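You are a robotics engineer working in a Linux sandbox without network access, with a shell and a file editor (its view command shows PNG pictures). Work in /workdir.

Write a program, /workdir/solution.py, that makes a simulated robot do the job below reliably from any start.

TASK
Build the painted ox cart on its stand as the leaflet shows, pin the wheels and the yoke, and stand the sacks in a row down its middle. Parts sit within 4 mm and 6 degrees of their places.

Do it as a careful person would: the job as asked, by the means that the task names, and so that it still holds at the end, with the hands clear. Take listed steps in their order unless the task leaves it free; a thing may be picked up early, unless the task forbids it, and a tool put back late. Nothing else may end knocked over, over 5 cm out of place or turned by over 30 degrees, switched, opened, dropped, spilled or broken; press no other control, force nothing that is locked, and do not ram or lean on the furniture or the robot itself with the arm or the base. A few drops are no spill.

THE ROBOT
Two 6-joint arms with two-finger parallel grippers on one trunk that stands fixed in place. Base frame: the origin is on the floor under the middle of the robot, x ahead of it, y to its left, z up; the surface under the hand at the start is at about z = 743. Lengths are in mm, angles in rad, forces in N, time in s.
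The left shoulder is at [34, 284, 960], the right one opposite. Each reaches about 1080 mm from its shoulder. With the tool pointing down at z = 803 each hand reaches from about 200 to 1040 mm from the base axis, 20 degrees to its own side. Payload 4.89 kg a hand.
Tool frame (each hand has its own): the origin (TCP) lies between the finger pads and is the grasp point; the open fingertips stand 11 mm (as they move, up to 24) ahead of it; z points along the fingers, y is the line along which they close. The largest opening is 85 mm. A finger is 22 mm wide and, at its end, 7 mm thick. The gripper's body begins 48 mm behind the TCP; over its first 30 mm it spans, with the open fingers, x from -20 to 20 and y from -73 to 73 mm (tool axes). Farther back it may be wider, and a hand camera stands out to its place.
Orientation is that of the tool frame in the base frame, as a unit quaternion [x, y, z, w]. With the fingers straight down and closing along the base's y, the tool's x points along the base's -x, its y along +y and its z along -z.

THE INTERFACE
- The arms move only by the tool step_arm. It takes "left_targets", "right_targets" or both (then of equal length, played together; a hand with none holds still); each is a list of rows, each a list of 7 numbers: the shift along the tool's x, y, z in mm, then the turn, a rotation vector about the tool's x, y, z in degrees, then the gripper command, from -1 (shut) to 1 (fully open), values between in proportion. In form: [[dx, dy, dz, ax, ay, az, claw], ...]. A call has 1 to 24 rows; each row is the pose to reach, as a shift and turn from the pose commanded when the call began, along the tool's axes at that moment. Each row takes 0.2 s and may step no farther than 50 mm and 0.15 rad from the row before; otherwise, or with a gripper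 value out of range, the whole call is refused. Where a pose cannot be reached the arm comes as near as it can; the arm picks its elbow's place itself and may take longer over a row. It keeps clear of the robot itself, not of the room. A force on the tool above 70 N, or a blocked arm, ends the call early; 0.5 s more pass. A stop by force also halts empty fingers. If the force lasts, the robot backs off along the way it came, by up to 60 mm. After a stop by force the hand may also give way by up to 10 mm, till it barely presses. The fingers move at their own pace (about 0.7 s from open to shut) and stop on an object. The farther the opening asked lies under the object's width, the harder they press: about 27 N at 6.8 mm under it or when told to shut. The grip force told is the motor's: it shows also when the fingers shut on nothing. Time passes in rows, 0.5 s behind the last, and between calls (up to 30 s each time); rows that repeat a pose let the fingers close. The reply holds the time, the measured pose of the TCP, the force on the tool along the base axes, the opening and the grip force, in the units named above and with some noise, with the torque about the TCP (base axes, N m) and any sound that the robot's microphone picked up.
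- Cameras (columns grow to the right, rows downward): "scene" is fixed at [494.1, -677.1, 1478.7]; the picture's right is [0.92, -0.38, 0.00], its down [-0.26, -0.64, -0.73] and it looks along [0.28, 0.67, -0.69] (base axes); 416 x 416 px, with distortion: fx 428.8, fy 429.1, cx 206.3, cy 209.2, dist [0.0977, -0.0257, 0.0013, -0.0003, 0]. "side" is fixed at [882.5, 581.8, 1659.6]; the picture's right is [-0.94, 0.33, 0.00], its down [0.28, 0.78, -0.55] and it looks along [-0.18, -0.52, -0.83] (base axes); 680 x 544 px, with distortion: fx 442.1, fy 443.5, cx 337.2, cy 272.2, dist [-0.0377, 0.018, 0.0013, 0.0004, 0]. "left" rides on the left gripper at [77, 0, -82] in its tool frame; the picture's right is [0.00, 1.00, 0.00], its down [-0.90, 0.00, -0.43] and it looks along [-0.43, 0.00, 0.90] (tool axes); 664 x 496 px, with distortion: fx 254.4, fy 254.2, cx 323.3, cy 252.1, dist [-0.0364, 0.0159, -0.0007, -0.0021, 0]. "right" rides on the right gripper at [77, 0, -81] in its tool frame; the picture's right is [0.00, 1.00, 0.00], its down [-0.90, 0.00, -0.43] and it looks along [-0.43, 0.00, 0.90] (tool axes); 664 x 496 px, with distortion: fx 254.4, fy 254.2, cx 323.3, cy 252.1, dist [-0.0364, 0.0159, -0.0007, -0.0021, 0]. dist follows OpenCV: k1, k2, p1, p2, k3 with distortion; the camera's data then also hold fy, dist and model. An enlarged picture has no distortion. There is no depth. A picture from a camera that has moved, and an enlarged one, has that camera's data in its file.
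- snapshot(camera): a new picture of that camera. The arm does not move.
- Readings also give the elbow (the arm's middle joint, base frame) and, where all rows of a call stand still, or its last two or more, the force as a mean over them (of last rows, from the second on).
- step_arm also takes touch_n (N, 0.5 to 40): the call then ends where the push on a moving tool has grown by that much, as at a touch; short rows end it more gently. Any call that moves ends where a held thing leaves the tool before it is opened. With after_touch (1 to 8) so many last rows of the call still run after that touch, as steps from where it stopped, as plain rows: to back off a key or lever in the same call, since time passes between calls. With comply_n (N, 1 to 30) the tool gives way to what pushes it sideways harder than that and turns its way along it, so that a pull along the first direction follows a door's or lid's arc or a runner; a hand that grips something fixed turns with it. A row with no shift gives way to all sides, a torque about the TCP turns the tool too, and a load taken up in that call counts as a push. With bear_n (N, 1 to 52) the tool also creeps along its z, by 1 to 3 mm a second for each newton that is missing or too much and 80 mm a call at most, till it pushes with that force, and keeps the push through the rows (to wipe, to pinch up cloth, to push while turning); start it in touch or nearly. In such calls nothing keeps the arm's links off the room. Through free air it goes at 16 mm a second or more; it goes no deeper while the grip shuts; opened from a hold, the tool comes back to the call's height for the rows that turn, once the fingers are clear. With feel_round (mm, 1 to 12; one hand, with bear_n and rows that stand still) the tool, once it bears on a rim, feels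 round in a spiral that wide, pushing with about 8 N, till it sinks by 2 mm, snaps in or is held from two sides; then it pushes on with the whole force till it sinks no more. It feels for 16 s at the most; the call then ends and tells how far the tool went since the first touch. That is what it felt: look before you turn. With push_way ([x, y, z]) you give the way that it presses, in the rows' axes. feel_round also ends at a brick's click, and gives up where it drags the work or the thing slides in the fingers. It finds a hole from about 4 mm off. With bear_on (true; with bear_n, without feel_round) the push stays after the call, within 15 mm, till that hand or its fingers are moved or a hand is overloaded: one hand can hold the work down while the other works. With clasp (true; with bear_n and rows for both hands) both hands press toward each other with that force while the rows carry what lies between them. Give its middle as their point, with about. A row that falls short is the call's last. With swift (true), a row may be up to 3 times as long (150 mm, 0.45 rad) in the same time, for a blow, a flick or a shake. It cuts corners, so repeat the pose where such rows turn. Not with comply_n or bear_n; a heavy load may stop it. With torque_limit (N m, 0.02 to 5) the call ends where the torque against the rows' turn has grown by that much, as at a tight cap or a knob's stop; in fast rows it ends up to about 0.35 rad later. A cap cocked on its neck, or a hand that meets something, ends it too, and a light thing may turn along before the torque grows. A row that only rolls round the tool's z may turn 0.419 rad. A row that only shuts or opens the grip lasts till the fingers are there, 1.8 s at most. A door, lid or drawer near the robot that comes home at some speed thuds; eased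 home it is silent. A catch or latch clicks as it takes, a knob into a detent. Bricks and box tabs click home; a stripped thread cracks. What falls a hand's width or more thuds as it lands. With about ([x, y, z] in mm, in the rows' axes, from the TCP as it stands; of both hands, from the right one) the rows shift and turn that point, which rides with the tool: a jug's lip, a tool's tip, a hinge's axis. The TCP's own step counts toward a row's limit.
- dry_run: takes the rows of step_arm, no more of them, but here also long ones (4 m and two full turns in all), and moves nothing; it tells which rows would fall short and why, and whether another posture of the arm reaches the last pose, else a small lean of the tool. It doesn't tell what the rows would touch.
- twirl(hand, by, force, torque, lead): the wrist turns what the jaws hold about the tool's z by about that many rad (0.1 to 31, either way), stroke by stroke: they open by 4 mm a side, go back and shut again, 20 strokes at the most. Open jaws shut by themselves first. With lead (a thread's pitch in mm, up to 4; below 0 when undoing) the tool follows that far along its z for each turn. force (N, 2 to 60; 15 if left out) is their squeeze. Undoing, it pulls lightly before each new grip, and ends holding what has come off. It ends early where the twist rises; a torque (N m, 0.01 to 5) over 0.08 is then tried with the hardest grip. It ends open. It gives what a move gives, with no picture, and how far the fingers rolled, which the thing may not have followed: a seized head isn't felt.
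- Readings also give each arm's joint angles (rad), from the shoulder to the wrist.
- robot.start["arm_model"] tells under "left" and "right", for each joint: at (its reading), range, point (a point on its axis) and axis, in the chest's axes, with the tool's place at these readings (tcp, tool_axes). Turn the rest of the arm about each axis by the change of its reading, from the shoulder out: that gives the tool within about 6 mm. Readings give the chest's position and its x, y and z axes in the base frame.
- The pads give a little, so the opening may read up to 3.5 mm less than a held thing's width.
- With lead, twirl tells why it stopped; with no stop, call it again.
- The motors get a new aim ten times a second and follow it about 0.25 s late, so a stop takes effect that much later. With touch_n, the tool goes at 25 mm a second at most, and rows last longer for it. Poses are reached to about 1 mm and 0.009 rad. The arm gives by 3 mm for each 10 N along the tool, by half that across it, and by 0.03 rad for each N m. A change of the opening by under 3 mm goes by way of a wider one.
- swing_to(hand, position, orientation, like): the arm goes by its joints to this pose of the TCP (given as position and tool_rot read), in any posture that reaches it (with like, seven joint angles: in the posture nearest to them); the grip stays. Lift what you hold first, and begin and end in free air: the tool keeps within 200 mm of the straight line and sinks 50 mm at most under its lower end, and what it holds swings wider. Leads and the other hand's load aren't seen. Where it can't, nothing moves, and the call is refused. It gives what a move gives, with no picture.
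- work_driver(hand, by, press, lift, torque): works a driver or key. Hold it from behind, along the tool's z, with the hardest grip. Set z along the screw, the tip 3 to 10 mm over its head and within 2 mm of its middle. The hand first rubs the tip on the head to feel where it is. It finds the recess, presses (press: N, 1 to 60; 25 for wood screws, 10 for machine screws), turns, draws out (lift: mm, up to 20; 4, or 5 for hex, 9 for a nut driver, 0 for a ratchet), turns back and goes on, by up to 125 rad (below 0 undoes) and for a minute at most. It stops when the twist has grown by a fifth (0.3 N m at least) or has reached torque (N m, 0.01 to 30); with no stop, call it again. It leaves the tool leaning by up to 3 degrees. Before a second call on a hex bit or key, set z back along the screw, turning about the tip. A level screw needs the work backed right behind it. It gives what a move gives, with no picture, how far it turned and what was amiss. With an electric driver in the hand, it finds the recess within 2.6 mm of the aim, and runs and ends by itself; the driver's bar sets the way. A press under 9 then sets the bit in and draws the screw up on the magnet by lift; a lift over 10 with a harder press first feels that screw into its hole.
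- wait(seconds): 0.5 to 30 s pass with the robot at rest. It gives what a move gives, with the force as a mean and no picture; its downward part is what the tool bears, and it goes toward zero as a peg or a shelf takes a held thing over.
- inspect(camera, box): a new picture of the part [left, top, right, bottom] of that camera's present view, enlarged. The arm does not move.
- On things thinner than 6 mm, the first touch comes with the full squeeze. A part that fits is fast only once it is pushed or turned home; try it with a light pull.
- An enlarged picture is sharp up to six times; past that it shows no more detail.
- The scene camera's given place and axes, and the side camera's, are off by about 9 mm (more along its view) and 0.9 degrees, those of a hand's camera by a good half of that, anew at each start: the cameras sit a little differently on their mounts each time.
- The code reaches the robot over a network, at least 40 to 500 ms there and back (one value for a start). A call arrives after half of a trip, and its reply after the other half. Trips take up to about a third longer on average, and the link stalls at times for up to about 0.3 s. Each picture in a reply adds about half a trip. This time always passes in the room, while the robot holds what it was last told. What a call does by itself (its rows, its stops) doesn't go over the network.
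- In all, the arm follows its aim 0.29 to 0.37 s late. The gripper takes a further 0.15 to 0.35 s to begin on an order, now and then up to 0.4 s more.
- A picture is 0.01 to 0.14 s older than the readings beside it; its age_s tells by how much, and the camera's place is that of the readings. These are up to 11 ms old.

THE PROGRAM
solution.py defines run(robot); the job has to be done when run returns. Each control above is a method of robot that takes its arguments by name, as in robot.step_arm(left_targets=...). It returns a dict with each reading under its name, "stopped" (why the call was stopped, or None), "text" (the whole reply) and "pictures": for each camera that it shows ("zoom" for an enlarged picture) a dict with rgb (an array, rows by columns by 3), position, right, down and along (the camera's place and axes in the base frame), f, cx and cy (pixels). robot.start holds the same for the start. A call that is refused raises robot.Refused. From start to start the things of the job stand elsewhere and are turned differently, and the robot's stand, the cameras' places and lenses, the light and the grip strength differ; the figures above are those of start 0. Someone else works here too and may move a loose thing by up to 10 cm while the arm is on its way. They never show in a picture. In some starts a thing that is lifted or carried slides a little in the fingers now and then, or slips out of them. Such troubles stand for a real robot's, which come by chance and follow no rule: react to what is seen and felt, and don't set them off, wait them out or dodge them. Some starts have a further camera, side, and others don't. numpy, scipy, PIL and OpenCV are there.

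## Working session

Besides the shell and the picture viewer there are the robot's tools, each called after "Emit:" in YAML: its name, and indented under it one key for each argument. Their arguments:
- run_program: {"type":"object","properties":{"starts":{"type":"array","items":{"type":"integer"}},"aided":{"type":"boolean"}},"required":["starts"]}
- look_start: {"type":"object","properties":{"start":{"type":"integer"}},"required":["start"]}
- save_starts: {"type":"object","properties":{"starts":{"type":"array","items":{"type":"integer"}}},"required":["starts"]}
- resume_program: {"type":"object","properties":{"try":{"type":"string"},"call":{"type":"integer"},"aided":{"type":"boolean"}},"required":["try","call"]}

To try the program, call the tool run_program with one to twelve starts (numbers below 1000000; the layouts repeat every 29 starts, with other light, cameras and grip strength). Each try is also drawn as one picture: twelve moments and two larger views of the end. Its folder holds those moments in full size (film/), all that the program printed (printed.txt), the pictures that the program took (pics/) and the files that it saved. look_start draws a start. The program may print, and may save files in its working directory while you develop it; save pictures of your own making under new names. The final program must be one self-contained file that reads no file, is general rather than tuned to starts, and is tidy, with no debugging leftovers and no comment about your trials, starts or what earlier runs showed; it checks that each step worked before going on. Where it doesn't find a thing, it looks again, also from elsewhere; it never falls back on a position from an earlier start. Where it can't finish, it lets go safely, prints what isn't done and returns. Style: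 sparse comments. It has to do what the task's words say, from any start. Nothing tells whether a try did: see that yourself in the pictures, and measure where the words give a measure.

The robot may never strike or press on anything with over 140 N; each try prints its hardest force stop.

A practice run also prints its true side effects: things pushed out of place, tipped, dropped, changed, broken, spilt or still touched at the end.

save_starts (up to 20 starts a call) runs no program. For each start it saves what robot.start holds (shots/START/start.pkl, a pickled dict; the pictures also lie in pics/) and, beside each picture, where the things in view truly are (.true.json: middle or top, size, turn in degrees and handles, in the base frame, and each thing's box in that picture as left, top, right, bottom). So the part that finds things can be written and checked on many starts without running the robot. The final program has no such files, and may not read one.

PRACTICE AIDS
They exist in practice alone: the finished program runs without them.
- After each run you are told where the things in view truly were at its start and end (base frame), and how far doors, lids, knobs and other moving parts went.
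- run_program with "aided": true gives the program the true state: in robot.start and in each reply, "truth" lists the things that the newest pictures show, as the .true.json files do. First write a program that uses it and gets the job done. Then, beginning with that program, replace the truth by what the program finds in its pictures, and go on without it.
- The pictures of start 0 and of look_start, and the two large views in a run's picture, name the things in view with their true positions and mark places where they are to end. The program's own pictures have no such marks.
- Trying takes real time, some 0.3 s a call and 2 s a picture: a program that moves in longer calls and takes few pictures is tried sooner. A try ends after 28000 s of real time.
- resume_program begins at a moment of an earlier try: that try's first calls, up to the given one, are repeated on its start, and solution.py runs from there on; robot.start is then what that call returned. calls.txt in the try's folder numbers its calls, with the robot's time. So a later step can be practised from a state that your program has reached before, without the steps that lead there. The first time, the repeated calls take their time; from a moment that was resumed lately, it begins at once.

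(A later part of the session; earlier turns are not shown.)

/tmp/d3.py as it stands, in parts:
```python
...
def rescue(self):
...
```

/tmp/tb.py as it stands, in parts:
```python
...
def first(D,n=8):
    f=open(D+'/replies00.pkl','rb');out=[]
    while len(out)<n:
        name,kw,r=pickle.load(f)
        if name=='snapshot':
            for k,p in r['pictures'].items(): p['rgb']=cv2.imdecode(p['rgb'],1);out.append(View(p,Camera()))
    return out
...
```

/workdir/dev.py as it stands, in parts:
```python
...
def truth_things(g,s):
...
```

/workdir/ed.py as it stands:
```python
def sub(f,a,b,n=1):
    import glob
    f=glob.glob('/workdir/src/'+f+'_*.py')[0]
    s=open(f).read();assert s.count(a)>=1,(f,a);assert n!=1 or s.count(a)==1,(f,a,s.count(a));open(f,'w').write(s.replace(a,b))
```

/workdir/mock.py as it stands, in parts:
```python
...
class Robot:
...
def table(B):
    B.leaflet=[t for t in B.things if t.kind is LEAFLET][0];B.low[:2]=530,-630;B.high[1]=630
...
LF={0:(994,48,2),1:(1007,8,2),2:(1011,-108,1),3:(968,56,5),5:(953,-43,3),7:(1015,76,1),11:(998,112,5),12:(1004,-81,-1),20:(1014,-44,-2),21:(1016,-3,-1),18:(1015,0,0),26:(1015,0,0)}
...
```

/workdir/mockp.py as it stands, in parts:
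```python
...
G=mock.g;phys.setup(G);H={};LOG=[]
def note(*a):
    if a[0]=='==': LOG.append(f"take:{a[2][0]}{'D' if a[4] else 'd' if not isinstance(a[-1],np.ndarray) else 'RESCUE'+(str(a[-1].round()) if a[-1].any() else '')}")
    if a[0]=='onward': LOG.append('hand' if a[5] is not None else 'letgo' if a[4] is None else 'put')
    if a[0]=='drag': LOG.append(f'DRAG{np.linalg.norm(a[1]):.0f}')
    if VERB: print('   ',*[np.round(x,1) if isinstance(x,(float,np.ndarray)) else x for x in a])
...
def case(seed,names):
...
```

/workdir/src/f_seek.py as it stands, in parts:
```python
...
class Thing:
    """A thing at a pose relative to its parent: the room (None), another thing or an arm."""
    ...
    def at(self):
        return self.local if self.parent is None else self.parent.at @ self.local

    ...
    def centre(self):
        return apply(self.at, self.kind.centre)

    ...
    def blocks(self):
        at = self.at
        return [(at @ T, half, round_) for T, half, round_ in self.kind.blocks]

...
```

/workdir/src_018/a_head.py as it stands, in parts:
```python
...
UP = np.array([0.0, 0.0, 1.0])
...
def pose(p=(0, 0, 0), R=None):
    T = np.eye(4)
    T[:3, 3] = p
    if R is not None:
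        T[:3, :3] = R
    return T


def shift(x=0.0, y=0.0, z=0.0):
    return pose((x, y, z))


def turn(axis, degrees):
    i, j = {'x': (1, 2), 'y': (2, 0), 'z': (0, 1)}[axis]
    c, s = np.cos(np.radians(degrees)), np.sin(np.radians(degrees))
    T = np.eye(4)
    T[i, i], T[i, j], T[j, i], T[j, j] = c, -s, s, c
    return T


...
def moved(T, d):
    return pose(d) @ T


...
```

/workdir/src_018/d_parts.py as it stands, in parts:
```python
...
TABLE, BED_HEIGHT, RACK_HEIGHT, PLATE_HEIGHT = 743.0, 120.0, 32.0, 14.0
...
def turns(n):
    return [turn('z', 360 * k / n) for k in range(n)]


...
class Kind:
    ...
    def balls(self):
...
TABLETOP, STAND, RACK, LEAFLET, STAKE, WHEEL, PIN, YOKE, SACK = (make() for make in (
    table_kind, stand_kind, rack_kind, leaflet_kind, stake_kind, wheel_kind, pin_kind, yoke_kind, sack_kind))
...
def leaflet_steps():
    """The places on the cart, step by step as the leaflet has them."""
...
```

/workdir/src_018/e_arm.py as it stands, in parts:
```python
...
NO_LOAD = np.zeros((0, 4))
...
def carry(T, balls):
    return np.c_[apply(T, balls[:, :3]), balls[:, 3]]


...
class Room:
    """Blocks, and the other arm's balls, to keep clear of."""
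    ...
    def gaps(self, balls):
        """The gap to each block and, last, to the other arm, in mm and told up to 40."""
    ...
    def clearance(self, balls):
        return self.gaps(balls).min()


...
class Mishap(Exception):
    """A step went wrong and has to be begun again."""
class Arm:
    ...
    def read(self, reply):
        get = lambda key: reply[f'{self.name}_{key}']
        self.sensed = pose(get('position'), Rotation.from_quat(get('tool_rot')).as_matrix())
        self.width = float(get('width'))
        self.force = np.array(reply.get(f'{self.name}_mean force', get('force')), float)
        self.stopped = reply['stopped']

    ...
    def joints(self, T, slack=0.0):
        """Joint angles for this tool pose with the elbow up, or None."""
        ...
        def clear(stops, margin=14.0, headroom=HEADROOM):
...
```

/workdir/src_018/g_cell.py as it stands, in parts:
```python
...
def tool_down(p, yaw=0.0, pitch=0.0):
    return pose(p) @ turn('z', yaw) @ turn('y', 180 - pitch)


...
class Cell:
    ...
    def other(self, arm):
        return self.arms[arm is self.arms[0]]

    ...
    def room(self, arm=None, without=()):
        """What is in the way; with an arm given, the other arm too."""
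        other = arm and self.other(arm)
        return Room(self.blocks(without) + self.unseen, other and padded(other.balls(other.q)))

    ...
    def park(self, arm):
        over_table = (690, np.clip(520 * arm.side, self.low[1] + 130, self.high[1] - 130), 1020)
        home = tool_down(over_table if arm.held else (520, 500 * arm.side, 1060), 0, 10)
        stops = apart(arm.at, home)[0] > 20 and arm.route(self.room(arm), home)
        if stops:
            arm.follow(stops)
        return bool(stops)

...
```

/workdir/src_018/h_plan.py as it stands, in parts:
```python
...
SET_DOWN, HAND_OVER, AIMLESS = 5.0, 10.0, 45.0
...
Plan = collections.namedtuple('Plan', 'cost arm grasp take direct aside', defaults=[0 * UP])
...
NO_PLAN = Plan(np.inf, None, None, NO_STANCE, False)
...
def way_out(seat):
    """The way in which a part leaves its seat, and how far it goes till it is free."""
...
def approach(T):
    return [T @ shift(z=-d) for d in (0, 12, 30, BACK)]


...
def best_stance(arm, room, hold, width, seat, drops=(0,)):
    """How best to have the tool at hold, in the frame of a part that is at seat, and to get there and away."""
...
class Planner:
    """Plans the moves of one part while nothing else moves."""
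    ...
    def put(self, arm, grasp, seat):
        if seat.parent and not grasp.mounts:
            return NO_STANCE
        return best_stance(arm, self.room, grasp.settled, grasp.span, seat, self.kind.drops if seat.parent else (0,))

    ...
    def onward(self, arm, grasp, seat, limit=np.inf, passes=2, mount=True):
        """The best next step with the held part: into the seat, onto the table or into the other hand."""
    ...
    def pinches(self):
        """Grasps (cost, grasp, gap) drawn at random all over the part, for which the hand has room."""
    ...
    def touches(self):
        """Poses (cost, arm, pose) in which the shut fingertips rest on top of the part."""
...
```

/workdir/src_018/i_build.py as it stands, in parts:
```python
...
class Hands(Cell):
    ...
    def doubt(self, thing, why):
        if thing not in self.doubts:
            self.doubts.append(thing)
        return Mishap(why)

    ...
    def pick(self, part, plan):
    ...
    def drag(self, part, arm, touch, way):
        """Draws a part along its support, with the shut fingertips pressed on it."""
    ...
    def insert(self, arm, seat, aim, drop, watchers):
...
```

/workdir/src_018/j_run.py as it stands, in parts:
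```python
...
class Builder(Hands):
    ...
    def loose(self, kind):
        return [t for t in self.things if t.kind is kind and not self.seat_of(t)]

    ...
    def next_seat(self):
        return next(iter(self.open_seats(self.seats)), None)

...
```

```bash
cd /workdir; cat mockp.py mock.py phys.py; cat /tmp/d2.py /tmp/d3.py
```

```text
"""mockp.py seed n [kinds]: one seat at a time, the part slips somewhere on the carry and lands by phys.py"""
from mock import *
import mock,phys,io,contextlib
G=mock.g;phys.setup(G);H={};LOG=[]
def note(*a):
    if a[0]=='==': LOG.append(f"take:{a[2][0]}{'D' if a[4] else 'd' if not isinstance(a[-1],np.ndarray) else 'RESCUE'+(str(a[-1].round()) if a[-1].any() else '')}")
    if a[0]=='onward': LOG.append('hand' if a[5] is not None else 'letgo' if a[4] is None else 'put')
    if a[0]=='drag': LOG.append(f'DRAG{np.linalg.norm(a[1]):.0f}')
    if VERB: print('   ',*[np.round(x,1) if isinstance(x,(float,np.ndarray)) else x for x in a])
G['note']=note
def land(B,kind,T,v=(0,0,0)):
    T=phys.drop(kind,T,B.blocks(),v,H['rng'].normal(size=3)*.5,zeta=H['rng'].uniform(.25,.6));p=Thing(kind,kind.squared(T))
    LOG.append(f'[{p.centre.round()} z{T[:3,2].round(1)}]'.replace('. ',' ').replace('  ',' '));H.setdefault('lie',p.at);return p if p.centre[2]>740 else None
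def look_for(self,kind,centre):
    if 'fell' not in H: self.in_vain+=5;return None
    self.views_round(centre,180);p=land(self,kind,*H.pop('fell'))
    if p: self.views_of(bounds(p),2,35)
    return p
def look_closely(self,guess):
    self.views_of(bounds(guess),2,35);return land(self,guess.kind,moved(guess.at,.5*UP)) if H.get('dropped') else guess
Builder.look_for=look_for;Builder.look_closely=look_closely;Builder.examine=mock._ex
_follow=Arm.follow
def fo(self,stops):
    if not(self.held and H['due']): return _follow(self,stops)
    H['due']=False;H['dropped']=True
    qs=[stops[0]]+[q for a,b in zip(stops,stops[1:]) for q in self.between(a,b,24,6.5)];k=int(H['rng'].uniform(0,1)*(len(qs)-1))+1
    poses=[self.tool(q) for q in qs[:k+1]];self.run(poses[1:]);H['fell']=(self.held.at,(poses[-1]-poses[-2])[:3,3]*5);self.robot.w[self.name]=0;self.run([self.at])
    raise Mishap('dropped')
Arm.follow=fo
def case(seed,names):
    rng=np.random.default_rng(seed);N=mock.N=int(rng.integers(29));R=Robot(N);B=Builder(R);B.things=truth_things(G,N);B.stand=B.things[0];B.unseen=[]
    lf=[t for t in B.things if t.kind is LEAFLET][0];lf.local=shift(*LF[N][:2],743)@turn('z',LF[N][2]) if N in LF else shift(1010,0,743)
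    table(B)
    for _ in range(2): B.things.append(Thing(SACK,pose(Planner(B,Thing(SACK)).places[-1])))
    for name,kind,places in leaflet_steps(): B.steps+=[(name,s) for s in sorted((Thing(kind,T,B.stand) for T in places),key=lambda s:-s.centre[0])]
    B.seats=[s for _,s in B.steps];ks=[k for k,s in enumerate(B.seats) if not names or s.kind.name in names];k=ks[rng.integers(len(ks))]
    for s in B.seats[:k]:
        p=min(B.loose(s.kind),key=lambda p:np.linalg.norm(p.centre-s.centre));p.local,p.parent=s.local,B.stand
    H.clear();H.update(rng=rng,due=True);LOG.clear();R.w.update(left=0,right=0)
    for a in B.arms: B.park(a)
    t0=time.time();R.t=0;out=io.StringIO()
    with contextlib.redirect_stdout(sys.stdout if VERB or os.environ.get("P") else out): ok=B.fill(B.seats[k])
    errs=[l[14:-1] for l in out.getvalue().splitlines() if 'dropped' not in l]
    return ok,f"{seed} L{N} {B.steps[k][0]} {'ok' if ok else 'FAIL'} {R.t:.0f}s cpu{time.time()-t0:.0f} "+' '.join(LOG[1:14])+(' !'+str(dict(collections.Counter(errs))) if errs else ''),B
if __name__=='__main__':
    for seed in range(int(sys.argv[1]),int(sys.argv[1])+int(sys.argv[2])):
        print(case(seed,sys.argv[3:])[1],flush=True)
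"""kinematic mock: no pictures, perfect perception; exercises planning and control flow"""
from dev import *; load()
g=globals();VERB=os.environ.get('V')
def note(*a):
    if VERB or a[0] in('draw nearer','onward'): print('   ',*[np.round(x,1) if isinstance(x,(float,np.ndarray)) else x for x in a])
class Robot:
    class Refused(Exception): pass
    def __init__(s,n):
        s.start=pickle.load(open(f'shots/{n}/start.pkl','rb'));s.r={k:v for k,v in s.start.items() if k!='pictures'};s.t=0;s.w={};s.calls=0;s.pics=0
    def step_arm(s,**kw):
        h='left' if 'left_targets' in kw else 'right';rows=kw[h+'_targets'];T0=pose(s.r[h+'_position'],Rotation.from_quat(s.r[h+'_tool_rot']).as_matrix());prev=T0
        assert 1<=len(rows)<=24
        for r in rows:
            T=T0@twist(r[:6]);d,a=apart(prev,T);prev=T
            if d>50 or a>8.59: raise s.Refused(f'row {d} {a}')
            s.t+=max(.2,d/25 if 'touch_n' in kw else 0)
            arm=B.arms[h=='right']
            if arm.joints(T,.06) is None: print('   unreachable row',h,T[:3,3],T[:3,2])
        s.t+=1;s.calls+=1;s.r[h+'_position']=T[:3,3];s.r[h+'_tool_rot']=Rotation.from_matrix(T[:3,:3]).as_quat();w=(rows[-1][6]+1)*42.5
        s.r[h+'_width']=w if w>0 else s.w[h]
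        return dict(s.r)
    def wait(s,seconds): return dict(s.r)
class V:
    def __init__(s,arm): s.pose=arm.at@NOMINAL_MOUNT
def look(self,arm,P=None,margin=0): self.robot.pics+=1;self.robot.t+=.5;return V(arm)
def table(B):
    B.leaflet=[t for t in B.things if t.kind is LEAFLET][0];B.low[:2]=530,-630;B.high[1]=630
def survey(self):
    self.sweep();self.things=truth_things(g,N);self.stand=self.things[0];self.unseen=[]
    if N in LF: [t for t in self.things if t.kind is LEAFLET][0].local=shift(*LF[N][:2],743)@turn('z',LF[N][2])
    table(self)
    for _ in range(2):
        self.things.append(Thing(SACK,pose(Planner(self,Thing(SACK)).places[-1])))
LF={0:(994,48,2),1:(1007,8,2),2:(1011,-108,1),3:(968,56,5),5:(953,-43,3),7:(1015,76,1),11:(998,112,5),12:(1004,-81,-1),20:(1014,-44,-2),21:(1016,-3,-1),18:(1015,0,0),26:(1015,0,0)}
Cell.look=look;Cell.survey=survey;Cell.fit=lambda self,views,things,*a:[.8]*len(things)
_ex=Builder.examine
def examine(self,part):
    self.search=lambda kind,*a,**k:[Thing(kind,kind.squared(part.at))];_ex(self,part)
Builder.examine=examine
_sz=Hands.seize
def seize(self,part,arm,grasp,st): self.robot.w[arm.name]=grasp.width;self.robot.n=getattr(self.robot,'n',0)+1;_sz(self,part,arm,grasp,st)
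Hands.seize=seize
_in=Builder.__init__
def init(self,r): global B;B=self;_in(self,r)
Builder.__init__=init
if __name__=='__main__':
  for N in map(int,sys.argv[1:]):
    R=Robot(N);t0=time.time();print(N,end=' ');run(R);print(f'   robot {R.t:.0f}s calls {R.calls} pics {R.pics} picks {R.n} cpu {time.time()-t0:.0f}s',flush=True)
"""tiny rigid body drop simulator (dev only)"""
import numpy as np
from scipy.spatial.transform import Rotation
def setup(g):
    globals().update({k:g[k] for k in('signed_distance','apply','pose','depth_in','fill','unit','spread_out')})
_C={}
def body(kind):
    if kind not in _C:
        V=np.unique(kind.mesh.tris.reshape(-1,3).round(2),axis=0);rng=np.random.default_rng(0)
        Q=rng.uniform(kind.mesh.low,kind.mesh.high,(40000,3));d=depth_in(kind.blocks,Q);I=Q[d<0];S=Q[(d<0)&(d>-.7)]
        E=kind.mesh.edges[~kind.mesh.marks];E=np.concatenate([np.linspace(a,b,int(np.linalg.norm(b-a)/6)+2) for a,b in E[:,:2]]);E=E[spread_out(E,min(len(E),120))]
        S=S[spread_out(S,{'wheel':200,'side':150,'gate':120}.get(kind.name,40))]
        c=I.mean(0);r=I-c;J=(r*r).sum(1).mean()*np.eye(3)-r.T@r/len(r)
        _C[kind]=(np.r_[V,E,S]-c,c,J,np.linalg.inv(J))
    return _C[kind]
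def drop(kind,T,blocks,v=(0,0,0),w=(0,0,0),mu=.5,zeta=.35,tmax=3.):
    P,c,J,Ji=body(kind);poses,half,rnd=(np.array(k) for k in zip(*blocks));R=T[:3,:3].copy();x=apply(T,c);v=np.array(v,float);w=np.array(w,float)
    dt=4e-4;rad=np.linalg.norm(P,axis=1).max();om=700.;calm=0;near=None;sub=None
    for it in range(int(tmax/dt)):
        if it%8==0:
            m=2+(np.linalg.norm(v)+np.linalg.norm(w)*rad)*8*dt*1.3
            near=np.flatnonzero(signed_distance(poses,half,rnd,x[None])[:,0]<rad+m);sub=None
            if len(near):
                d=signed_distance(poses[near],half[near],rnd[near],P@R.T+x);k=(d<m);near=near[k.any(1)];sub=P[k.any(0)] if k.any() else None
        a=np.array([0,0,-9810.]);tq=np.zeros(3)
        if sub is not None:
            r=sub@R.T;A=(poses[near],half[near],rnd[near]);d=signed_distance(*A,r+x).min(0);k=d<0
            if k.any():
                r,d=r[k],d[k];n=len(r);Q=r+x
                N=unit(signed_distance(*A,(Q[None]+.01*np.eye(3)[:,None]).reshape(-1,3)).min(0).reshape(3,n).T-d[:,None])
                u=v+r@np.array([[0,w[2],-w[1]],[-w[2],0,w[0]],[w[1],-w[0],0]]);un=(u*N).sum(1);ut=u-un[:,None]*N;s=np.sqrt((ut*ut).sum(1))+1e-9
                Jw=R@Ji@R.T;rn=np.cross(r,N);me=1/(1+((rn@Jw)*rn).sum(1))/n
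                fn=np.maximum(me*(-om*om*d-2*zeta*om*un),0)
                rt=np.cross(r,ut/s[:,None]);mt=1/(1+((rt@Jw)*rt).sum(1))/n
                F=fn[:,None]*N-ut/s[:,None]*np.minimum(mu*fn,.7*mt*s/dt)[:,None]
                a=a+F.sum(0);tq=np.cross(r,F).sum(0);w=w*(1-6*dt)
        wl=R.T@w;w=w+dt*R@Ji@(R.T@tq-np.cross(wl,J@wl));v=v+dt*a;x=x+dt*v
        th=w*dt;K=np.array([[0,-th[2],th[1]],[th[2],0,-th[0]],[-th[1],th[0],0]]);R=(np.eye(3)+K+K@K/2)@R
        if it%50==0: U,_,Vt=np.linalg.svd(R);R=U@Vt
        calm=calm+1 if np.linalg.norm(v)+np.linalg.norm(w)*rad<9 else 0
        if calm>250 or x[2]<650: break
    U,_,Vt=np.linalg.svd(R);R=U@Vt
    return pose(x-R@c,R)
from mockp import *
import mockp
P=G['Planner'];o=P.onward;mp=P.meeting_place;C=collections.Counter()
def meeting_place(self,*a):
    r=mp(self,*a);C['place' if r[1] is not None else 'noplace']+=1;return r
P.meeting_place=meeting_place
co=G['Builder'].carry_on
def carry_on(self,arm,seat):
    C.clear();pl=P(self,arm.held);g=arm.present_grasp();s=pl.onward(arm,g,seat)
    print('carry',arm.name,'cost',s.cost,dict(C),'places',np.array(pl.places)[:,:2].round().tolist(),'seat',seat.centre.round())
    print('  put ok:',[(a.name,[(k,round(pl.put(a,x,seat).cost,1)) for k,x in enumerate(seat.kind.grasps) if x.mounts and np.isfinite(pl.put(a,x,seat).cost)]) for a in self.arms])
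    print('  meet:',[(k,round(pl.meeting(arm,g,x).cost,1)) for k,x in enumerate(seat.kind.grasps) if x.mounts])
    H['k']=H.get('k',0)+1
    if H['k']>1: raise SystemExit
    co(self,arm,seat)
G['Builder'].carry_on=carry_on
for seed in sys.argv[1:]:
    try: case(int(seed),[])
    except SystemExit: pass
from mockp import *
import mockp,cv2
P=G['Planner'];r0=P.rescue;I=[]
def picture(B,part,extra=()):
    import cv2
    for d in ((-.6,0,.8),(0,-.8,.6),(0.01,0,1)):
        v=G['View'].__new__(G['View']);v.camera=Camera();v.f=700;v.centre=np.array([332,248.]);v.size=np.array([664,496]);v.blockers=[]
        eye=part.centre+400*unit(np.array(d));z=unit(part.centre-eye);dn=-unit(UP-z*z[2]);v.given=pose(eye,np.c_[np.cross(dn,z),dn,z])
        dep,ix=render(v,[(t.kind.mesh,t.at) for t in B.things]);col=np.random.default_rng(1).uniform(60,200,(len(B.things)+1,3));col[-1]=30;col[B.things.index(part)]=(255,60,60)
        v.rgb=cv2.resize(col[ix].astype(np.float32),(664,496));I.append(draw(G,v,[(t.kind.mesh,t.at) for t in B.things]))
def rescue(self):
    B=self.cell;picture(B,self.part);ps=self.pinches();print(self.kind.name,'covered',self.covered,'pinches',len(ps))
    n=0;w=0
    for (cost,grasp,gap),arm in itertools.product(ps[:150],B.arms):
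        if np.isfinite(passage(arm,self.room,approach(self.part.at@grasp.T),grasp.width+2*gap,5)):
            n+=1
            if n<25: w+=self.way_aside(arm,self.part.at@grasp.T,grasp.width) is not None
    skin=carry(self.part.at,np.insert(self.kind.skin[0],3,0,axis=1))
    print('  reachable',n,'ways',w,'touches',len(self.touches()),'clear up',[round(self.room.clearance(carry(shift(z=z),skin)),1) for z in(0,3.5,10,20,30,40,60)])
    raise SystemExit
P.rescue=rescue
for seed in sys.argv[1:]:
    try: case(int(seed),[])
    except SystemExit: pass
sheet(I,3,scale=.6)
```

```bash
cd /workdir; cp -r src src_019; cat > /tmp/e1.py <<'EOF'
from ed import sub
sub('g','''    def park(self, arm):
        over_table = (690, np.clip(520 * arm.side, self.low[1] + 130, self.high[1] - 130), 1020)
        home = tool_down(over_table if arm.held else (520, 500 * arm.side, 1060), 0, 10)
''','''    def park(self, arm, far=False):
        over_table = (690, np.clip(520 * arm.side, self.low[1] + 130, self.high[1] - 130), 1020)
        beside = (330, 560 * arm.side, 1100) if far else (520, 500 * arm.side, 1060)
        home = tool_down(over_table if arm.held else beside, 0, 10)
''')
sub('g','''        other, room = self.other(arm), self.room(arm)
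        if any(room.gaps(arm.balls(q))[-1] < 20 for q in map(arm.joints, poses) if q is not None):
            if not (self.park(other) or self.park(arm) and self.park(other)):
                raise Mishap(f'the {other.name} arm is in the way')
''','''        other, postures = self.other(arm), [q for q in map(arm.joints, poses) if q is not None]
        gap = lambda: min((self.room(arm).gaps(arm.balls(q))[-1] for q in postures), default=np.inf)
        for far, own in itertools.product((False, True), repeat=2):
            if gap() < 20:
                if own and far:
                    self.park(arm)
                self.park(other, far)
        if gap() < 8:
            raise Mishap(f'the {other.name} arm is in the way')
''')
EOF
grep -n "" ed.py | head -20
```

```text
1:def sub(f,a,b,n=1):
2:    import glob
3:    f=glob.glob('/workdir/src/'+f+'_*.py')[0]
4:    s=open(f).read();assert s.count(a)>=1,(f,a);assert n!=1 or s.count(a)==1,(f,a,s.count(a));open(f,'w').write(s.replace(a,b))
```

```bash
cd /workdir; cat > /tmp/e1.py <<'EOF'
from ed import sub
sub('g','''    def park(self, arm):
        over_table = (690, np.clip(520 * arm.side, self.low[1] + 130, self.high[1] - 130), 1020)
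        home = tool_down(over_table if arm.held else (520, 500 * arm.side, 1060), 0, 10)
''','''    def park(self, arm, far=False):
        over_table = (690, np.clip(520 * arm.side, self.low[1] + 130, self.high[1] - 130), 1020)
        beside = (350, 560 * arm.side, 1100) if far else (520, 500 * arm.side, 1060)
        home = tool_down(over_table if arm.held else beside, 0, 10)
''')
sub('g','''        other, room = self.other(arm), self.room(arm)
        if any(room.gaps(arm.balls(q))[-1] < 20 for q in map(arm.joints, poses) if q is not None):
            if not (self.park(other) or self.park(arm) and self.park(other)):
                raise Mishap(f'the {other.name} arm is in the way')
''','''        other, postures = self.other(arm), [q for q in map(arm.joints, poses) if q is not None]
        gap = lambda: min((self.room(arm).gaps(arm.balls(q))[-1] for q in postures), default=np.inf)
        for each, far in ((other, False), (other, True), (arm, False), (other, True)):
            if gap() < 20:
                self.park(each, far)
        if gap() < 5:
            raise Mishap(f'the {other.name} arm is in the way')
''')
sub('h','''    def meeting_place(self, giver''','''    @functools.cached_property
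    def meeting_points(self):
        """Points in the air: over free places near the middle or, failing that, high over the table's front."""
        places = sorted(self.places, key=lambda p: abs(p[1]) // 300)[:3]
        front = [np.array([self.cell.low[0] + 100, y, TABLE + 330]) for y in (0, 150, -150)]
        return [(0.15 * k, p + height * UP) for k, (p, height) in enumerate(itertools.product(places, (170, 260)))] + [(3, p) for p in front]

    def meeting_place(self, giver''')
sub('h','''            for k, (p, height) in enumerate(itertools.product(self.places[:3], (170, 260))):
                place = pose(p + height * UP) @ turn('z', yaw)''','''            for cost, p in self.meeting_points:
                place = pose(p) @ turn('z', yaw)''')
sub('h','''sum(map(strain, qs)) + 0.15 * k +''','''cost + sum(map(strain, qs)) +''')
EOF
./py /tmp/e1.py; for s in 510 560 414 450; do ./py mockp.py $s 1 & done; wait; V=1 P=1 timeout 100 ./py mockp.py 534 1 | head -40
```

```text
510 L7 wheel ok 152s cpu14 [[839 236 797.] z[-0  0.8 -0.6]] take:rd hand put
450 L0 wheel ok 211s cpu26 [[851 384 777.] z[-0 -0.1 -1 ]] take:ld hand put [[ 590 -270 748.] z[-0 -0 1.]] take:lD
560 L23 wheel ok 199s cpu26 [[853 366 785.] z[ 0 -0.6 -0.8]] take:ld hand put [[ 590 -410 748.] z[-0 -0 1.]] take:lD
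414 L28 side ok 162s cpu33 [[945 65 746.] z[-0.1 -1  0 ]] take:ld hand put
```

```bash
cd /workdir; cat > /tmp/d4.py <<'EOF'
from mockp import *
import mockp
P=G['Planner']
def fill_(self,seat):
    p=self.loose(seat.kind)[0];pl=P(self,p)
    print('seat',seat.centre.round(),[(t.kind.name,t.centre.round().tolist()) for t in self.things if t.parent is None])
    for a in self.arms:
        print(a.name,[(k,round(pl.put(a,x,seat).cost,1)) for k,x in enumerate(seat.kind.grasps) if x.mounts and np.isfinite(pl.put(a,x,seat).cost)])
    for t in [t for t in self.things if t.parent is None and t.kind in (SACK,PIN,YOKE,RACK,LEAFLET)]:
        pl=P(self,p);pl.room=self.room(without=[p,t])
        print(' without',t.kind.name,t.centre.round(),min(pl.put(a,x,seat).cost for a in self.arms for x in seat.kind.grasps if x.mounts))
    raise SystemExit
G['Builder'].fill=fill_
try: case(int(sys.argv[1]),[])
except SystemExit: pass
EOF
cp /tmp/d4.py d4.py; ./py d4.py 534; rm d4.py
```

```text
(no output)
```

```bash
cd /workdir; cat py; sed -i 's/^try: case.*/try: case(int(sys.argv[1]),[])/; s/^G\[.Builder.\].fill=fill_/Builder.fill=fill_/' /tmp/d4.py; ./py /tmp/d4.py 534; echo rc $?
```

```text
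#!/bin/bash
PYTHONPATH=$PYTHONPATH:/workdir OMP_NUM_THREADS=1 OPENBLAS_NUM_THREADS=1 exec python3 "$@"
rc 0
```

```bash
cd /workdir; P=1 ./py /tmp/d4.py 534
```

```text
seat [723.  73. 828.] [('stand', [721.0, 6.0, 852.0]), ('rack', [837.0, 265.0, 759.0]), ('rack', [803.0, -281.0, 759.0]), ('leaflet', [1093.0, -47.0, 882.0]), ('yoke', [816.0, 459.0, 757.0]), ('sack', [579.0, -29.0, 772.0]), ('pin', [655.0, 180.0, 749.0]), ('pin', [711.0, -325.0, 782.0]), ('pin', [914.0, 150.0, 749.0]), ('sack', [590.0, -170.0, 772.0]), ('sack', [590.0, -330.0, 772.0])]
left [(0, np.float64(2.1)), (1, np.float64(9.7)), (2, np.float64(0.7)), (3, np.float64(0.7)), (5, np.float64(0.7)), (6, np.float64(0.7))]
right [(5, np.float64(5.1)), (6, np.float64(5.8))]
 without rack [837. 265. 759.] 0.6899533930810042
 without rack [ 803. -281.  759.] 0.6899533930810042
 without leaflet [1093.  -47.  882.] 0.6899533930810042
 without yoke [816. 459. 757.] 0.6899533930810042
 without sack [579. -29. 772.] 0.6899533930810042
 without pin [655. 180. 749.] 0.6899533930810042
 without pin [ 711. -325.  782.] 0.6899533930810042
 without pin [914. 150. 749.] 0.6899533930810042
 without sack [ 590. -170.  772.] 0.6899533930810042
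 without sack [ 590. -330.  772.] 0.6899533930810042
```

```bash
cd /workdir; V=1 P=1 timeout 150 ./py -u mockp.py 534 1 > /tmp/o534.txt 2>&1; head -40 /tmp/o534.txt | cut -c1-250
```

```text
    == wheel left 1.6 True [891.  312.7 816. ] -> [723.4  73.4 828. ] z [-0.  -0.8 -0.6] 6.0 2
    sight wheel 0.8 [0. 0. 0. 0. 0. 0.]
    grip 28.0 [ 0. -0.  0.  0.  0. -0.] [0.7 0.  0.8]
Trying again: dropped.
    mishap
    fallen wheel [739.9 137.3 869.6] (array([732.74, 116.61, 807.74]), array([ 0.02,  1.  , -0.  ]), array([0., 0., 1.]))
    review gate 0.8 [0. 0. 0. 0. 0. 0.]
    review side 0.8 [0. 0. 0. 0. 0. 0.]
    review stake 0.8 [0. 0. 0. 0. 0. 0.]
    review stake 0.8 [0. 0. 0. 0. 0. 0.]
    review gate 0.8 [0. 0. 0. 0. 0. 0.]
    review side 0.8 [0. 0. 0. 0. 0. 0.]
    review stake 0.8 [0. 0. 0. 0. 0. 0.]
    review stake 0.8 [0. 0. 0. 0. 0. 0.]
    == wheel right 52.0 False [ 864.2 -318.3  816. ] -> [723.4  73.4 828. ] z [-0.1  0.6 -0.8] 6.0 6
    sight wheel 0.8 [0. 0. 0. 0. 0. 0.]
    grip 28.0 [ 0.  0.  0.  0. -0.  0.] [ 0.5 -0.4  0.1]
    onward right 1 50.4 [ 590. -450.  748.] None
    looked for wheel (array([ 590.02, -450.  ,  747.9 ]), array([-0., -0.,  1.]), array([ 0.02, -0.  , -0.1 ]))
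    == wheel right 51.1 False [ 590.  -450.   747.9] -> [723.4  73.4 828. ] z [-0.3  0.1 -0.9] 6.0 1
    sight wheel 0.8 [0. 0. 0. 0. 0. 0.]
    grip 28.0 [ 0.  0.  0. -0.  0. -0.] [ 0.5 -0.4  0.1]
    onward right 1 50.5 [ 646.6 -530.   748. ] None
    looked for wheel (array([ 646.59, -529.99,  747.9 ]), array([-0., -0.,  1.]), array([ 0.02,  0.01, -0.1 ]))
    == wheel right 51.4 False [ 646.6 -530.   747.9] -> [723.4  73.4 828. ] z [ 0.3 -0.2 -0.9] 6.0 0
    sight wheel 0.8 [0. 0. 0. 0. 0. 0.]
    grip 28.0 [ 0.  0.  0. -0.  0. -0.] [ 0.5 -0.4  0.1]
    onward right 1 50.4 [ 854. -510.  748.] None
    looked for wheel (array([ 853.98, -510.03,  747.9 ]), array([-0., -0.,  1.]), array([-0.02, -0.03, -0.1 ]))
    == wheel right 51.7 False [ 854.  -510.   747.9] -> [723.4  73.4 828. ] z [ 0.  0. -1.] 6.0 4
    sight wheel 0.8 [0. 0. 0. 0. 0. 0.]
    grip 28.0 [-0.  0. -0.  0.  0. -0.] [ 0.5 -0.4  0.1]
    onward right 1 50.5 [ 590. -450.  748.] None
    looked for wheel (array([ 590.04, -450.02,  747.9 ]), array([-0., -0.,  1.]), array([ 0.04, -0.02, -0.1 ]))
```

```bash
cd /workdir; cat > /tmp/e2.py <<'EOF'
from ed import sub
sub('h','''    def detour(self, seat, limit):
        """The best first grasp for a way to the seat on which the part is grasped anew."""
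        takes = sorted(((grasp.cost + self.take(arm, grasp, self.part).cost + self.cell.variety * self.cell.chance.random(), arm, grasp)
                        for grasp, arm in itertools.product(self.kind.grasps, self.cell.arms)), key=by_cost)
        best = NO_PLAN._replace(cost=limit)
        for passes, (cost, arm, grasp) in itertools.product((0, 1, 2), takes[:14]):
            if cost + passes * (HAND_OVER + 5) < best.cost:
                step = self.onward(arm, grasp, seat, best.cost - cost, passes, mount=False)
                best = min(best, Plan(cost + step.cost, arm, grasp, self.take(arm, grasp, self.part), False), key=by_cost)
        return best
''','''    def lifts(self):
        """The plans that just pick the part up, the best first."""
        plans = [NO_PLAN]
        for grasp, arm in itertools.product(self.kind.grasps, self.cell.arms):
            take = self.take(arm, grasp, self.part)
            plans.append(Plan(grasp.cost + take.cost + self.cell.variety * self.cell.chance.random(), arm, grasp, take, False))
        return sorted(plans, key=by_cost)

    def detour(self, seat, limit):
        """The best first grasp for a way to the seat on which the part is grasped anew."""
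        best = NO_PLAN._replace(cost=limit)
        for passes, plan in itertools.product((0, 1, 2), self.lifts()[:14]):
            if plan.cost + passes * (HAND_OVER + 5) < best.cost:
                step = self.onward(plan.arm, plan.grasp, seat, best.cost - plan.cost, passes, mount=False)
                best = min(best, plan._replace(cost=plan.cost + step.cost), key=by_cost)
        return best
''')
sub('j','''    def fetch(self, seat):
        """Picks up a part for the seat, and mounts it if that can be done in one grasp."""
        kind, parts = seat.kind, self.loose(seat.kind)
        if not parts:
''','''    def hindrance(self, seat):
        """The loose part that lies in the way to the seat, if any."""
        kind, (out, travel) = seat.kind, way_out(seat)
        near = [t for t in self.things if t.kind.travel and t.parent is None and np.linalg.norm(t.centre - seat.centre) < 250]
        swept = np.concatenate([carry(moved(seat.at, out * h), kind.balls) for h in np.arange(0, travel + 8, 4)])

        def free(without):
            room = self.room(without=without)
            return all(Room(t.blocks()).clearance(swept) > -1 for t in near if t not in without) and any(
                np.isfinite(best_stance(arm, room, grasp.settled, grasp.span, seat, kind.drops).cost)
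                for grasp in kind.grasps if grasp.mounts for arm in self.arms)

        return next((t for t in near if free([t])), None) if near and not free([]) else None

    def bring_out(self, planner, plan):
        """Picks the part up as planned or else anyhow, or draws it into the open."""
        part = planner.part
        awkward = sum(self.missed.values()) > 2 and part.parent is None
        if plan.arm is None and not awkward:
            plan = planner.rescue()
        if plan.arm is None or awkward:
            self.missed.clear()
            dragging = planner.dragging()
            if dragging is None:
                raise self.doubt(part, f'no way is found to take up a {part.kind.name}')
            return self.drag(part, *dragging)
        note('==', part.kind.name, plan.arm.name, plan.cost, plan.direct, part.centre, '->', self.next_seat().centre, 'z', (part.at @ plan.take.spin @ plan.grasp.T)[:3, 2], plan.take.gap, part.kind.grasps.index(plan.grasp) if plan.grasp in part.kind.grasps else plan.aside)  #dev
        self.pick(part, plan)

    def fetch(self, seat):
        """Picks up a part for the seat, and mounts it if that can be done in one grasp."""
        kind, hindrance = seat.kind, self.hindrance(seat)
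        note('hindrance', hindrance.kind.name, hindrance.centre) if hindrance else 0  #dev
        if hindrance and hindrance.kind is not kind:
            planner = Planner(self, hindrance)
            return self.bring_out(planner, planner.lifts()[0])
        parts = [hindrance] if hindrance else self.loose(kind)
        if not parts:
''')
sub('j','''        part = planner.part
        awkward = sum(self.missed.values()) > 2 and part.parent is None
        if plan.arm is None and not awkward:
            plan = planner.rescue()
        if plan.arm is None or awkward:
            self.missed.clear()
            dragging = planner.dragging()
            if dragging is None:
                raise self.doubt(part, f'no way is found to bring a {kind.name} to its place')
            return self.drag(part, *dragging)
        note('==', kind.name, plan.arm.name, plan.cost, plan.direct, part.centre, '->', seat.centre, 'z', (part.at @ plan.take.spin @ plan.grasp.T)[:3, 2], plan.take.gap, kind.grasps.index(plan.grasp) if plan.grasp in kind.grasps else plan.aside)  #dev
        self.pick(part, plan)
        if plan.direct:
''','''        self.bring_out(planner, plan)
        if plan.direct and plan.arm.held:
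''')
EOF
./py /tmp/e2.py; sed -i "s/    if a\[0\]=='drag'/    if a[0]=='hindrance': LOG.append('HINDER '+a[1])\n    if a[0]=='drag'/" mockp.py; sed -i "s/('draw nearer','onward')/('draw nearer','onward','hindrance')/" mock.py; (timeout 250 ./py mockp.py 534 1 &  timeout 250 ./py mockp.py 526 1; wait)
```

```text
534 L20 wheel ok 192s cpu15 [[733 117 808.] z[ 0 1 -0.]] HINDER wheel take:lRESCUE[ 1. 30.  0.] hand hand put
526 L15 gate FAIL 801s cpu138 [[771 233 797.] z[ 0.6 -0.3 0.7]] [[772 233 797.] z[ 0.6 -0.3 0.7]] [[772 233 797.] z[ 0.6 -0.3 0.7]] [[772 233 797.] z[ 0.6 -0.3 0.7]] [[772 233 797.] z[ 0.6 -0.3 0.7]] [[773 233 797.] z[ 0.6 -0.3 0.7]] [[773 233 797.] z[ 0.6 -0.3 0.7]] [[774 233 797.] z[ 0.6 -0.3 0.7]] [[776 233 797.] z[ 0.6 -0.3 0.7]] [[778 233 797.] z[ 0.6 -0.3 0.7]] [[778 233 797.] z[ 0.6 -0.3 0.7]] [[778 233 797.] z[ 0.6 -0.3 0.7]] [[778 233 797.] z[ 0.6 -0.3 0.7]]
```

```bash
cd /workdir; cat > /tmp/d5.py <<'EOF'
from mockp import *
import mockp
P=G['Planner']
def rescue(self):
    B=self.cell;ps=self.pinches();print(self.kind.name,'covered',self.covered,'pinches',len(ps),[(t.kind.name,t.centre.round().tolist()) for t in B.things if np.linalg.norm(t.centre-self.part.centre)<260])
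    names=['table']+[t.kind.name for t in B.things if t is not self.part for b in t.blocks()]+['arm']
    C=collections.Counter()
    for (cost,grasp,gap),arm in itertools.product(ps[:150],B.arms):
        for k,T in enumerate(approach(self.part.at@grasp.T)):
            q=arm.joints(T)
            if q is None: C[arm.name,k,'noik',tuple(T[:3,2].round(0)+0)]+=1;break
            g=self.room.gaps(arm.balls(q,grasp.width+2*gap,NO_LOAD))
            if g.min()<.2: C[arm.name,k,names[g.argmin()],tuple(T[:3,2].round(0)+0)]+=1;break
        else: C[arm.name,'ok']+=1
    for k,v in C.most_common(): print(str(k).replace('np.float64',''),v)
    print('touches',len(self.touches()))
    raise SystemExit
P.rescue=rescue
for seed in sys.argv[1:]:
    try: case(int(seed),[])
    except SystemExit: pass
EOF
P=1 ./py /tmp/d5.py 526 563
```

```text
Trying again: dropped.
gate covered False pinches 117 [('stand', [823.0, 3.0, 852.0]), ('rack', [782.0, 247.0, 759.0]), ('side', [829.0, 198.0, 786.0]), ('wheel', [837.0, 293.0, 816.0]), ('stake', [892.0, 52.0, 898.0]), ('stake', [752.0, 50.0, 898.0]), ('yoke', [606.0, 296.0, 757.0]), ('pin', [566.0, 248.0, 749.0]), ('pin', [781.0, 428.0, 749.0]), ('sack', [850.0, 390.0, 772.0]), ('gate', [771.0, 233.0, 797.0])]
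('left', 0, 'noik', ((-1.0), (0.0), (-1.0))) 114
('right', 0, 'noik', ((-1.0), (0.0), (-1.0))) 114
('left', 0, 'noik', ((0.0), (1.0), (-1.0))) 3
('right', 0, 'noik', ((0.0), (1.0), (-1.0))) 3
touches 630
Trying again: dropped.
stake covered False pinches 0 [('stand', [805.0, 110.0, 852.0]), ('rack', [780.0, 355.0, 759.0]), ('gate', [732.0, 355.0, 789.0]), ('side', [830.0, 310.0, 786.0]), ('wheel', [832.0, 405.0, 816.0]), ('stake', [875.0, 158.0, 898.0]), ('stake', [735.0, 62.0, 898.0]), ('stake', [875.0, 62.0, 898.0]), ('yoke', [594.0, 403.0, 757.0]), ('pin', [731.0, 239.0, 749.0]), ('stake', [798.0, 242.0, 753.0])]
touches 75
```

```bash
cd /workdir; cat > /tmp/d6.py <<'EOF'
from mockp import *
import mockp
P=G['Planner']
def rescue(self):
    B=self.cell
    skin=carry(self.part.at,np.insert(self.kind.skin[0],3,0,axis=1));print('clear',self.room.clearance(skin))
    names=['table']+[t.kind.name for t in B.things if t is not self.part for b in t.blocks()]+['arm']
    for yaw in turns(12):
        o=[]
        for d in (4,8,16,30,60):
            g=self.room.gaps(carry(pose(d*yaw[:3,0]),skin));o.append(f'{names[g.argmin()]}{g.min():.1f}')
        print(yaw[:2,0].round(1),o)
    print([(round(c,1),a.name,T[:3,3].round().tolist(),T[:3,2].round(1).tolist()) for c,a,T in self.touches()[:6]])
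    print(self.dragging())
    raise SystemExit
P.rescue=rescue
for seed in sys.argv[1:]:
    try: case(int(seed),[])
    except SystemExit: pass
EOF
P=1 ./py /tmp/d6.py 526 563;  P=1 ./py /tmp/d3.py 526 563
```

```text
Trying again: dropped.
clear -0.4069887073025029
[1. 0.] ['side-1.8', 'side-2.5', 'side-2.0', 'side-2.9', 'side-2.9']
[0.9 0.5] ['side-1.0', 'side-2.5', 'side-3.0', 'wheel-4.3', 'wheel-4.7']
[0.5 0.9] ['side-0.8', 'side-1.6', 'rack-0.4', 'wheel-4.6', 'wheel-5.8']
[0. 1.] ['side-1.2', 'side-0.8', 'rack-0.4', 'wheel-4.8', 'wheel-4.8']
[-0.5  0.9] ['side-0.5', 'side-2.2', 'rack-0.4', 'wheel-3.5', 'wheel-3.1']
[-0.9  0.5] ['rack-0.4', 'rack-0.4', 'rack-0.4', 'rack-0.4', 'rack-0.4']
[-1.  0.] ['rack-0.4', 'rack-0.4', 'rack-0.4', 'rack-0.4', 'rack-0.4']
[-0.9 -0.5] ['rack-0.4', 'rack-0.4', 'rack-0.4', 'rack-0.4', 'rack-0.4']
[-0.5 -0.9] ['rack-0.4', 'rack-0.4', 'side-1.4', 'rack-0.4', 'rack-0.4']
[-0. -1.] ['rack-0.4', 'side-2.5', 'side-1.9', 'side-2.6', 'side-2.8']
[ 0.5 -0.9] ['rack-0.4', 'side-2.1', 'side-2.8', 'side-2.9', 'side-2.6']
[ 0.9 -0.5] ['side-1.3', 'rack-0.4', 'side-2.9', 'side-2.7', 'side-2.0']
[(np.float64(0.8), 'left', [762.0, 240.0, 827.0], [0.5, 0.0, -0.9]), (np.float64(0.8), 'left', [762.0, 240.0, 827.0], [0.5, 0.0, -0.9]), (np.float64(0.8), 'left', [762.0, 240.0, 828.0], [0.5, 0.0, -0.9]), (np.float64(0.8), 'left', [766.0, 249.0, 827.0], [0.4, -0.4, -0.9]), (np.float64(0.8), 'left', [766.0, 249.0, 827.0], [0.4, -0.4, -0.9]), (np.float64(0.8), 'left', [766.0, 231.0, 828.0], [0.4, 0.4, -0.9])]
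(<mock.Arm object at 0x7f49a4c8d400>, array([[ -1.  ,   0.  ,   0.  , 793.17],
       [  0.  ,   1.  ,   0.  , 227.45],
       [ -0.  ,   0.  ,  -1.  , 850.56],
       [  0.  ,   0.  ,   0.  ,   1.  ]]), array([-86.6,  50. ,   0. ]))
Trying again: dropped.
clear -0.49314069868330535
[1. 0.] ['table-0.5', 'table-0.5', 'table-0.5', 'table-0.5', 'table-0.5']
[0.9 0.5] ['rack-0.9', 'rack-2.9', 'rack-6.9', 'rack-13.9', 'rack-15.9']
[0.5 0.9] ['rack-2.3', 'rack-5.8', 'rack-12.7', 'rack-15.9', 'rack-15.9']
[0. 1.] ['rack-2.9', 'rack-6.9', 'rack-14.9', 'rack-15.9', 'rack-15.9']
[-0.5  0.9] ['rack-2.3', 'rack-5.8', 'rack-12.7', 'rack-15.9', 'rack-15.9']
[-0.9  0.5] ['rack-0.9', 'rack-2.9', 'rack-6.9', 'rack-13.9', 'rack-15.9']
[-1.  0.] ['table-0.5', 'table-0.5', 'table-0.5', 'pin-3.0', 'table-0.5']
[-0.9 -0.5] ['table-0.5', 'table-0.5', 'table-0.5', 'stand-4.6', 'stand-6.2']
[-0.5 -0.9] ['table-0.5', 'table-0.5', 'stand-3.5', 'stand-6.2', 'stand-6.7']
[-0. -1.] ['table-0.5', 'table-0.5', 'stand-5.3', 'stand-6.2', 'stand-6.7']
[ 0.5 -0.9] ['table-0.5', 'table-0.5', 'stand-3.5', 'stand-6.2', 'stand-6.7']
[ 0.9 -0.5] ['table-0.5', 'table-0.5', 'table-0.5', 'stand-4.6', 'stand-6.2']
[(np.float64(0.8), 'left', [783.0, 244.0, 788.0], [0.0, 0.0, -1.0]), (np.float64(0.9), 'left', [813.0, 245.0, 789.0], [0.0, 0.0, -1.0]), (np.float64(0.9), 'left', [783.0, 239.0, 788.0], [0.0, 0.0, -1.0]), (np.float64(1.0), 'left', [776.0, 238.0, 789.0], [0.0, 0.0, -1.0]), (np.float64(1.0), 'left', [783.0, 244.0, 788.0], [0.0, 0.0, -1.0]), (np.float64(1.0), 'left', [776.0, 238.0, 789.0], [0.0, 0.0, -1.0])]
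(<mock.Arm object at 0x7f49a4d08a50>, array([[ -0.  ,   1.  ,   0.  , 790.84],
       [  1.  ,   0.  ,   0.  , 240.76],
       [ -0.  ,   0.  ,  -1.  , 788.31],
       [  0.  ,   0.  ,   0.  ,   1.  ]]), array([150.,   0.,   0.]))
Trying again: dropped.
gate covered False pinches 117
  reachable 0 ways 0 touches 630 clear up [np.float64(-0.4), np.float64(2.2), np.float64(2.3), np.float64(7.5), np.float64(12.1), np.float64(12.5), np.float64(12.9)]
Trying again: dropped.
stake covered False pinches 0
  reachable 0 ways 0 touches 75 clear up [np.float64(-0.5), np.float64(1.1), np.float64(1.1), np.float64(1.7), np.float64(2.4), np.float64(8.4), np.float64(13.7)]
```

```bash
cd /workdir; python3 - <<'EOF'
s=open('mock.py').read()
s=s.replace("        return dict(s.r)\n    def wait","        if kw.get('touch_n')==2:\n            s.r[h+'_position']=T[:3,3]+(0,0,6);return dict(s.r,stopped='as much as was asked')\n        return dict(s.r)\n    def wait")
open('mock.py','w').write(s)
EOF
cat > /tmp/h1.py <<'EOF'
from mockp import *
for N in range(29):
    mock.N=N;R=Robot(N);B=Builder(R);B.things=truth_things(G,N);B.stand=B.things[0];B.unseen=[]
    lf=[t for t in B.things if t.kind is LEAFLET][0];lf.local=shift(*LF[N][:2],743)@turn('z',LF[N][2]) if N in LF else shift(1010,0,743)
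    table(B)
    for name,kind,places in leaflet_steps(): B.steps+=[(name,s) for s in sorted((Thing(kind,T,B.stand) for T in places),key=lambda s:-s.centre[0])]
    B.seats=[s for _,s in B.steps];t0=time.time();o=[]
    for s in B.seats:
        h=B.hindrance(s)
        if h: o.append((s.kind.name,h.kind.name,h.centre.round()))
        L=B.loose(s.kind)
        if L: p=min(L,key=lambda p:np.linalg.norm(p.centre-s.centre));p.local,p.parent=s.local,B.stand
    print(N,o,round(time.time()-t0,1),end='; ')
EOF
./py /tmp/h1.py & (for s in 526 563; do timeout 200 ./py mockp.py $s 1; done); wait
```

```text
0 [] 0.2; 1 [] 0.4; 2 [] 0.1; 3 [] 0.3; 4 [] 0.1; 5 [] 0.2; 6 [] 0.3; 7 [] 0.3; 8 [] 0.2; 9 [] 0.4; 10 [] 0.2; 11 [] 0.3; 12 [] 0.3; 13 [] 0.4; 14 [] 0.2; 15 [] 0.2; 16 [] 0.2; 17 [] 0.2; 18 [] 0.1; 19 [] 0.2; 20 [] 0.3; 21 [] 0.3; 22 [] 0.2; 23 [] 0.2; 24 [] 0.1; 25 [] 0.3; 26 [] 0.1; 27 [] 0.3; 28 [] 0.4; 526 L15 gate ok 178s cpu30 [[771 233 797.] z[ 0.6 -0.3 0.7]] DRAG100 [[680 227 778.] z[ 0.9 -0.5 0 ]] take:ld hand put
563 L6 stake ok 232s cpu19 [[798 242 753.] z[-1 -0.2 0 ]] DRAG150 [[948 242 753.] z[-1 -0.2 0 ]] take:ld put [[801 530 753.] z[-1 0 0.]] take:lD
```

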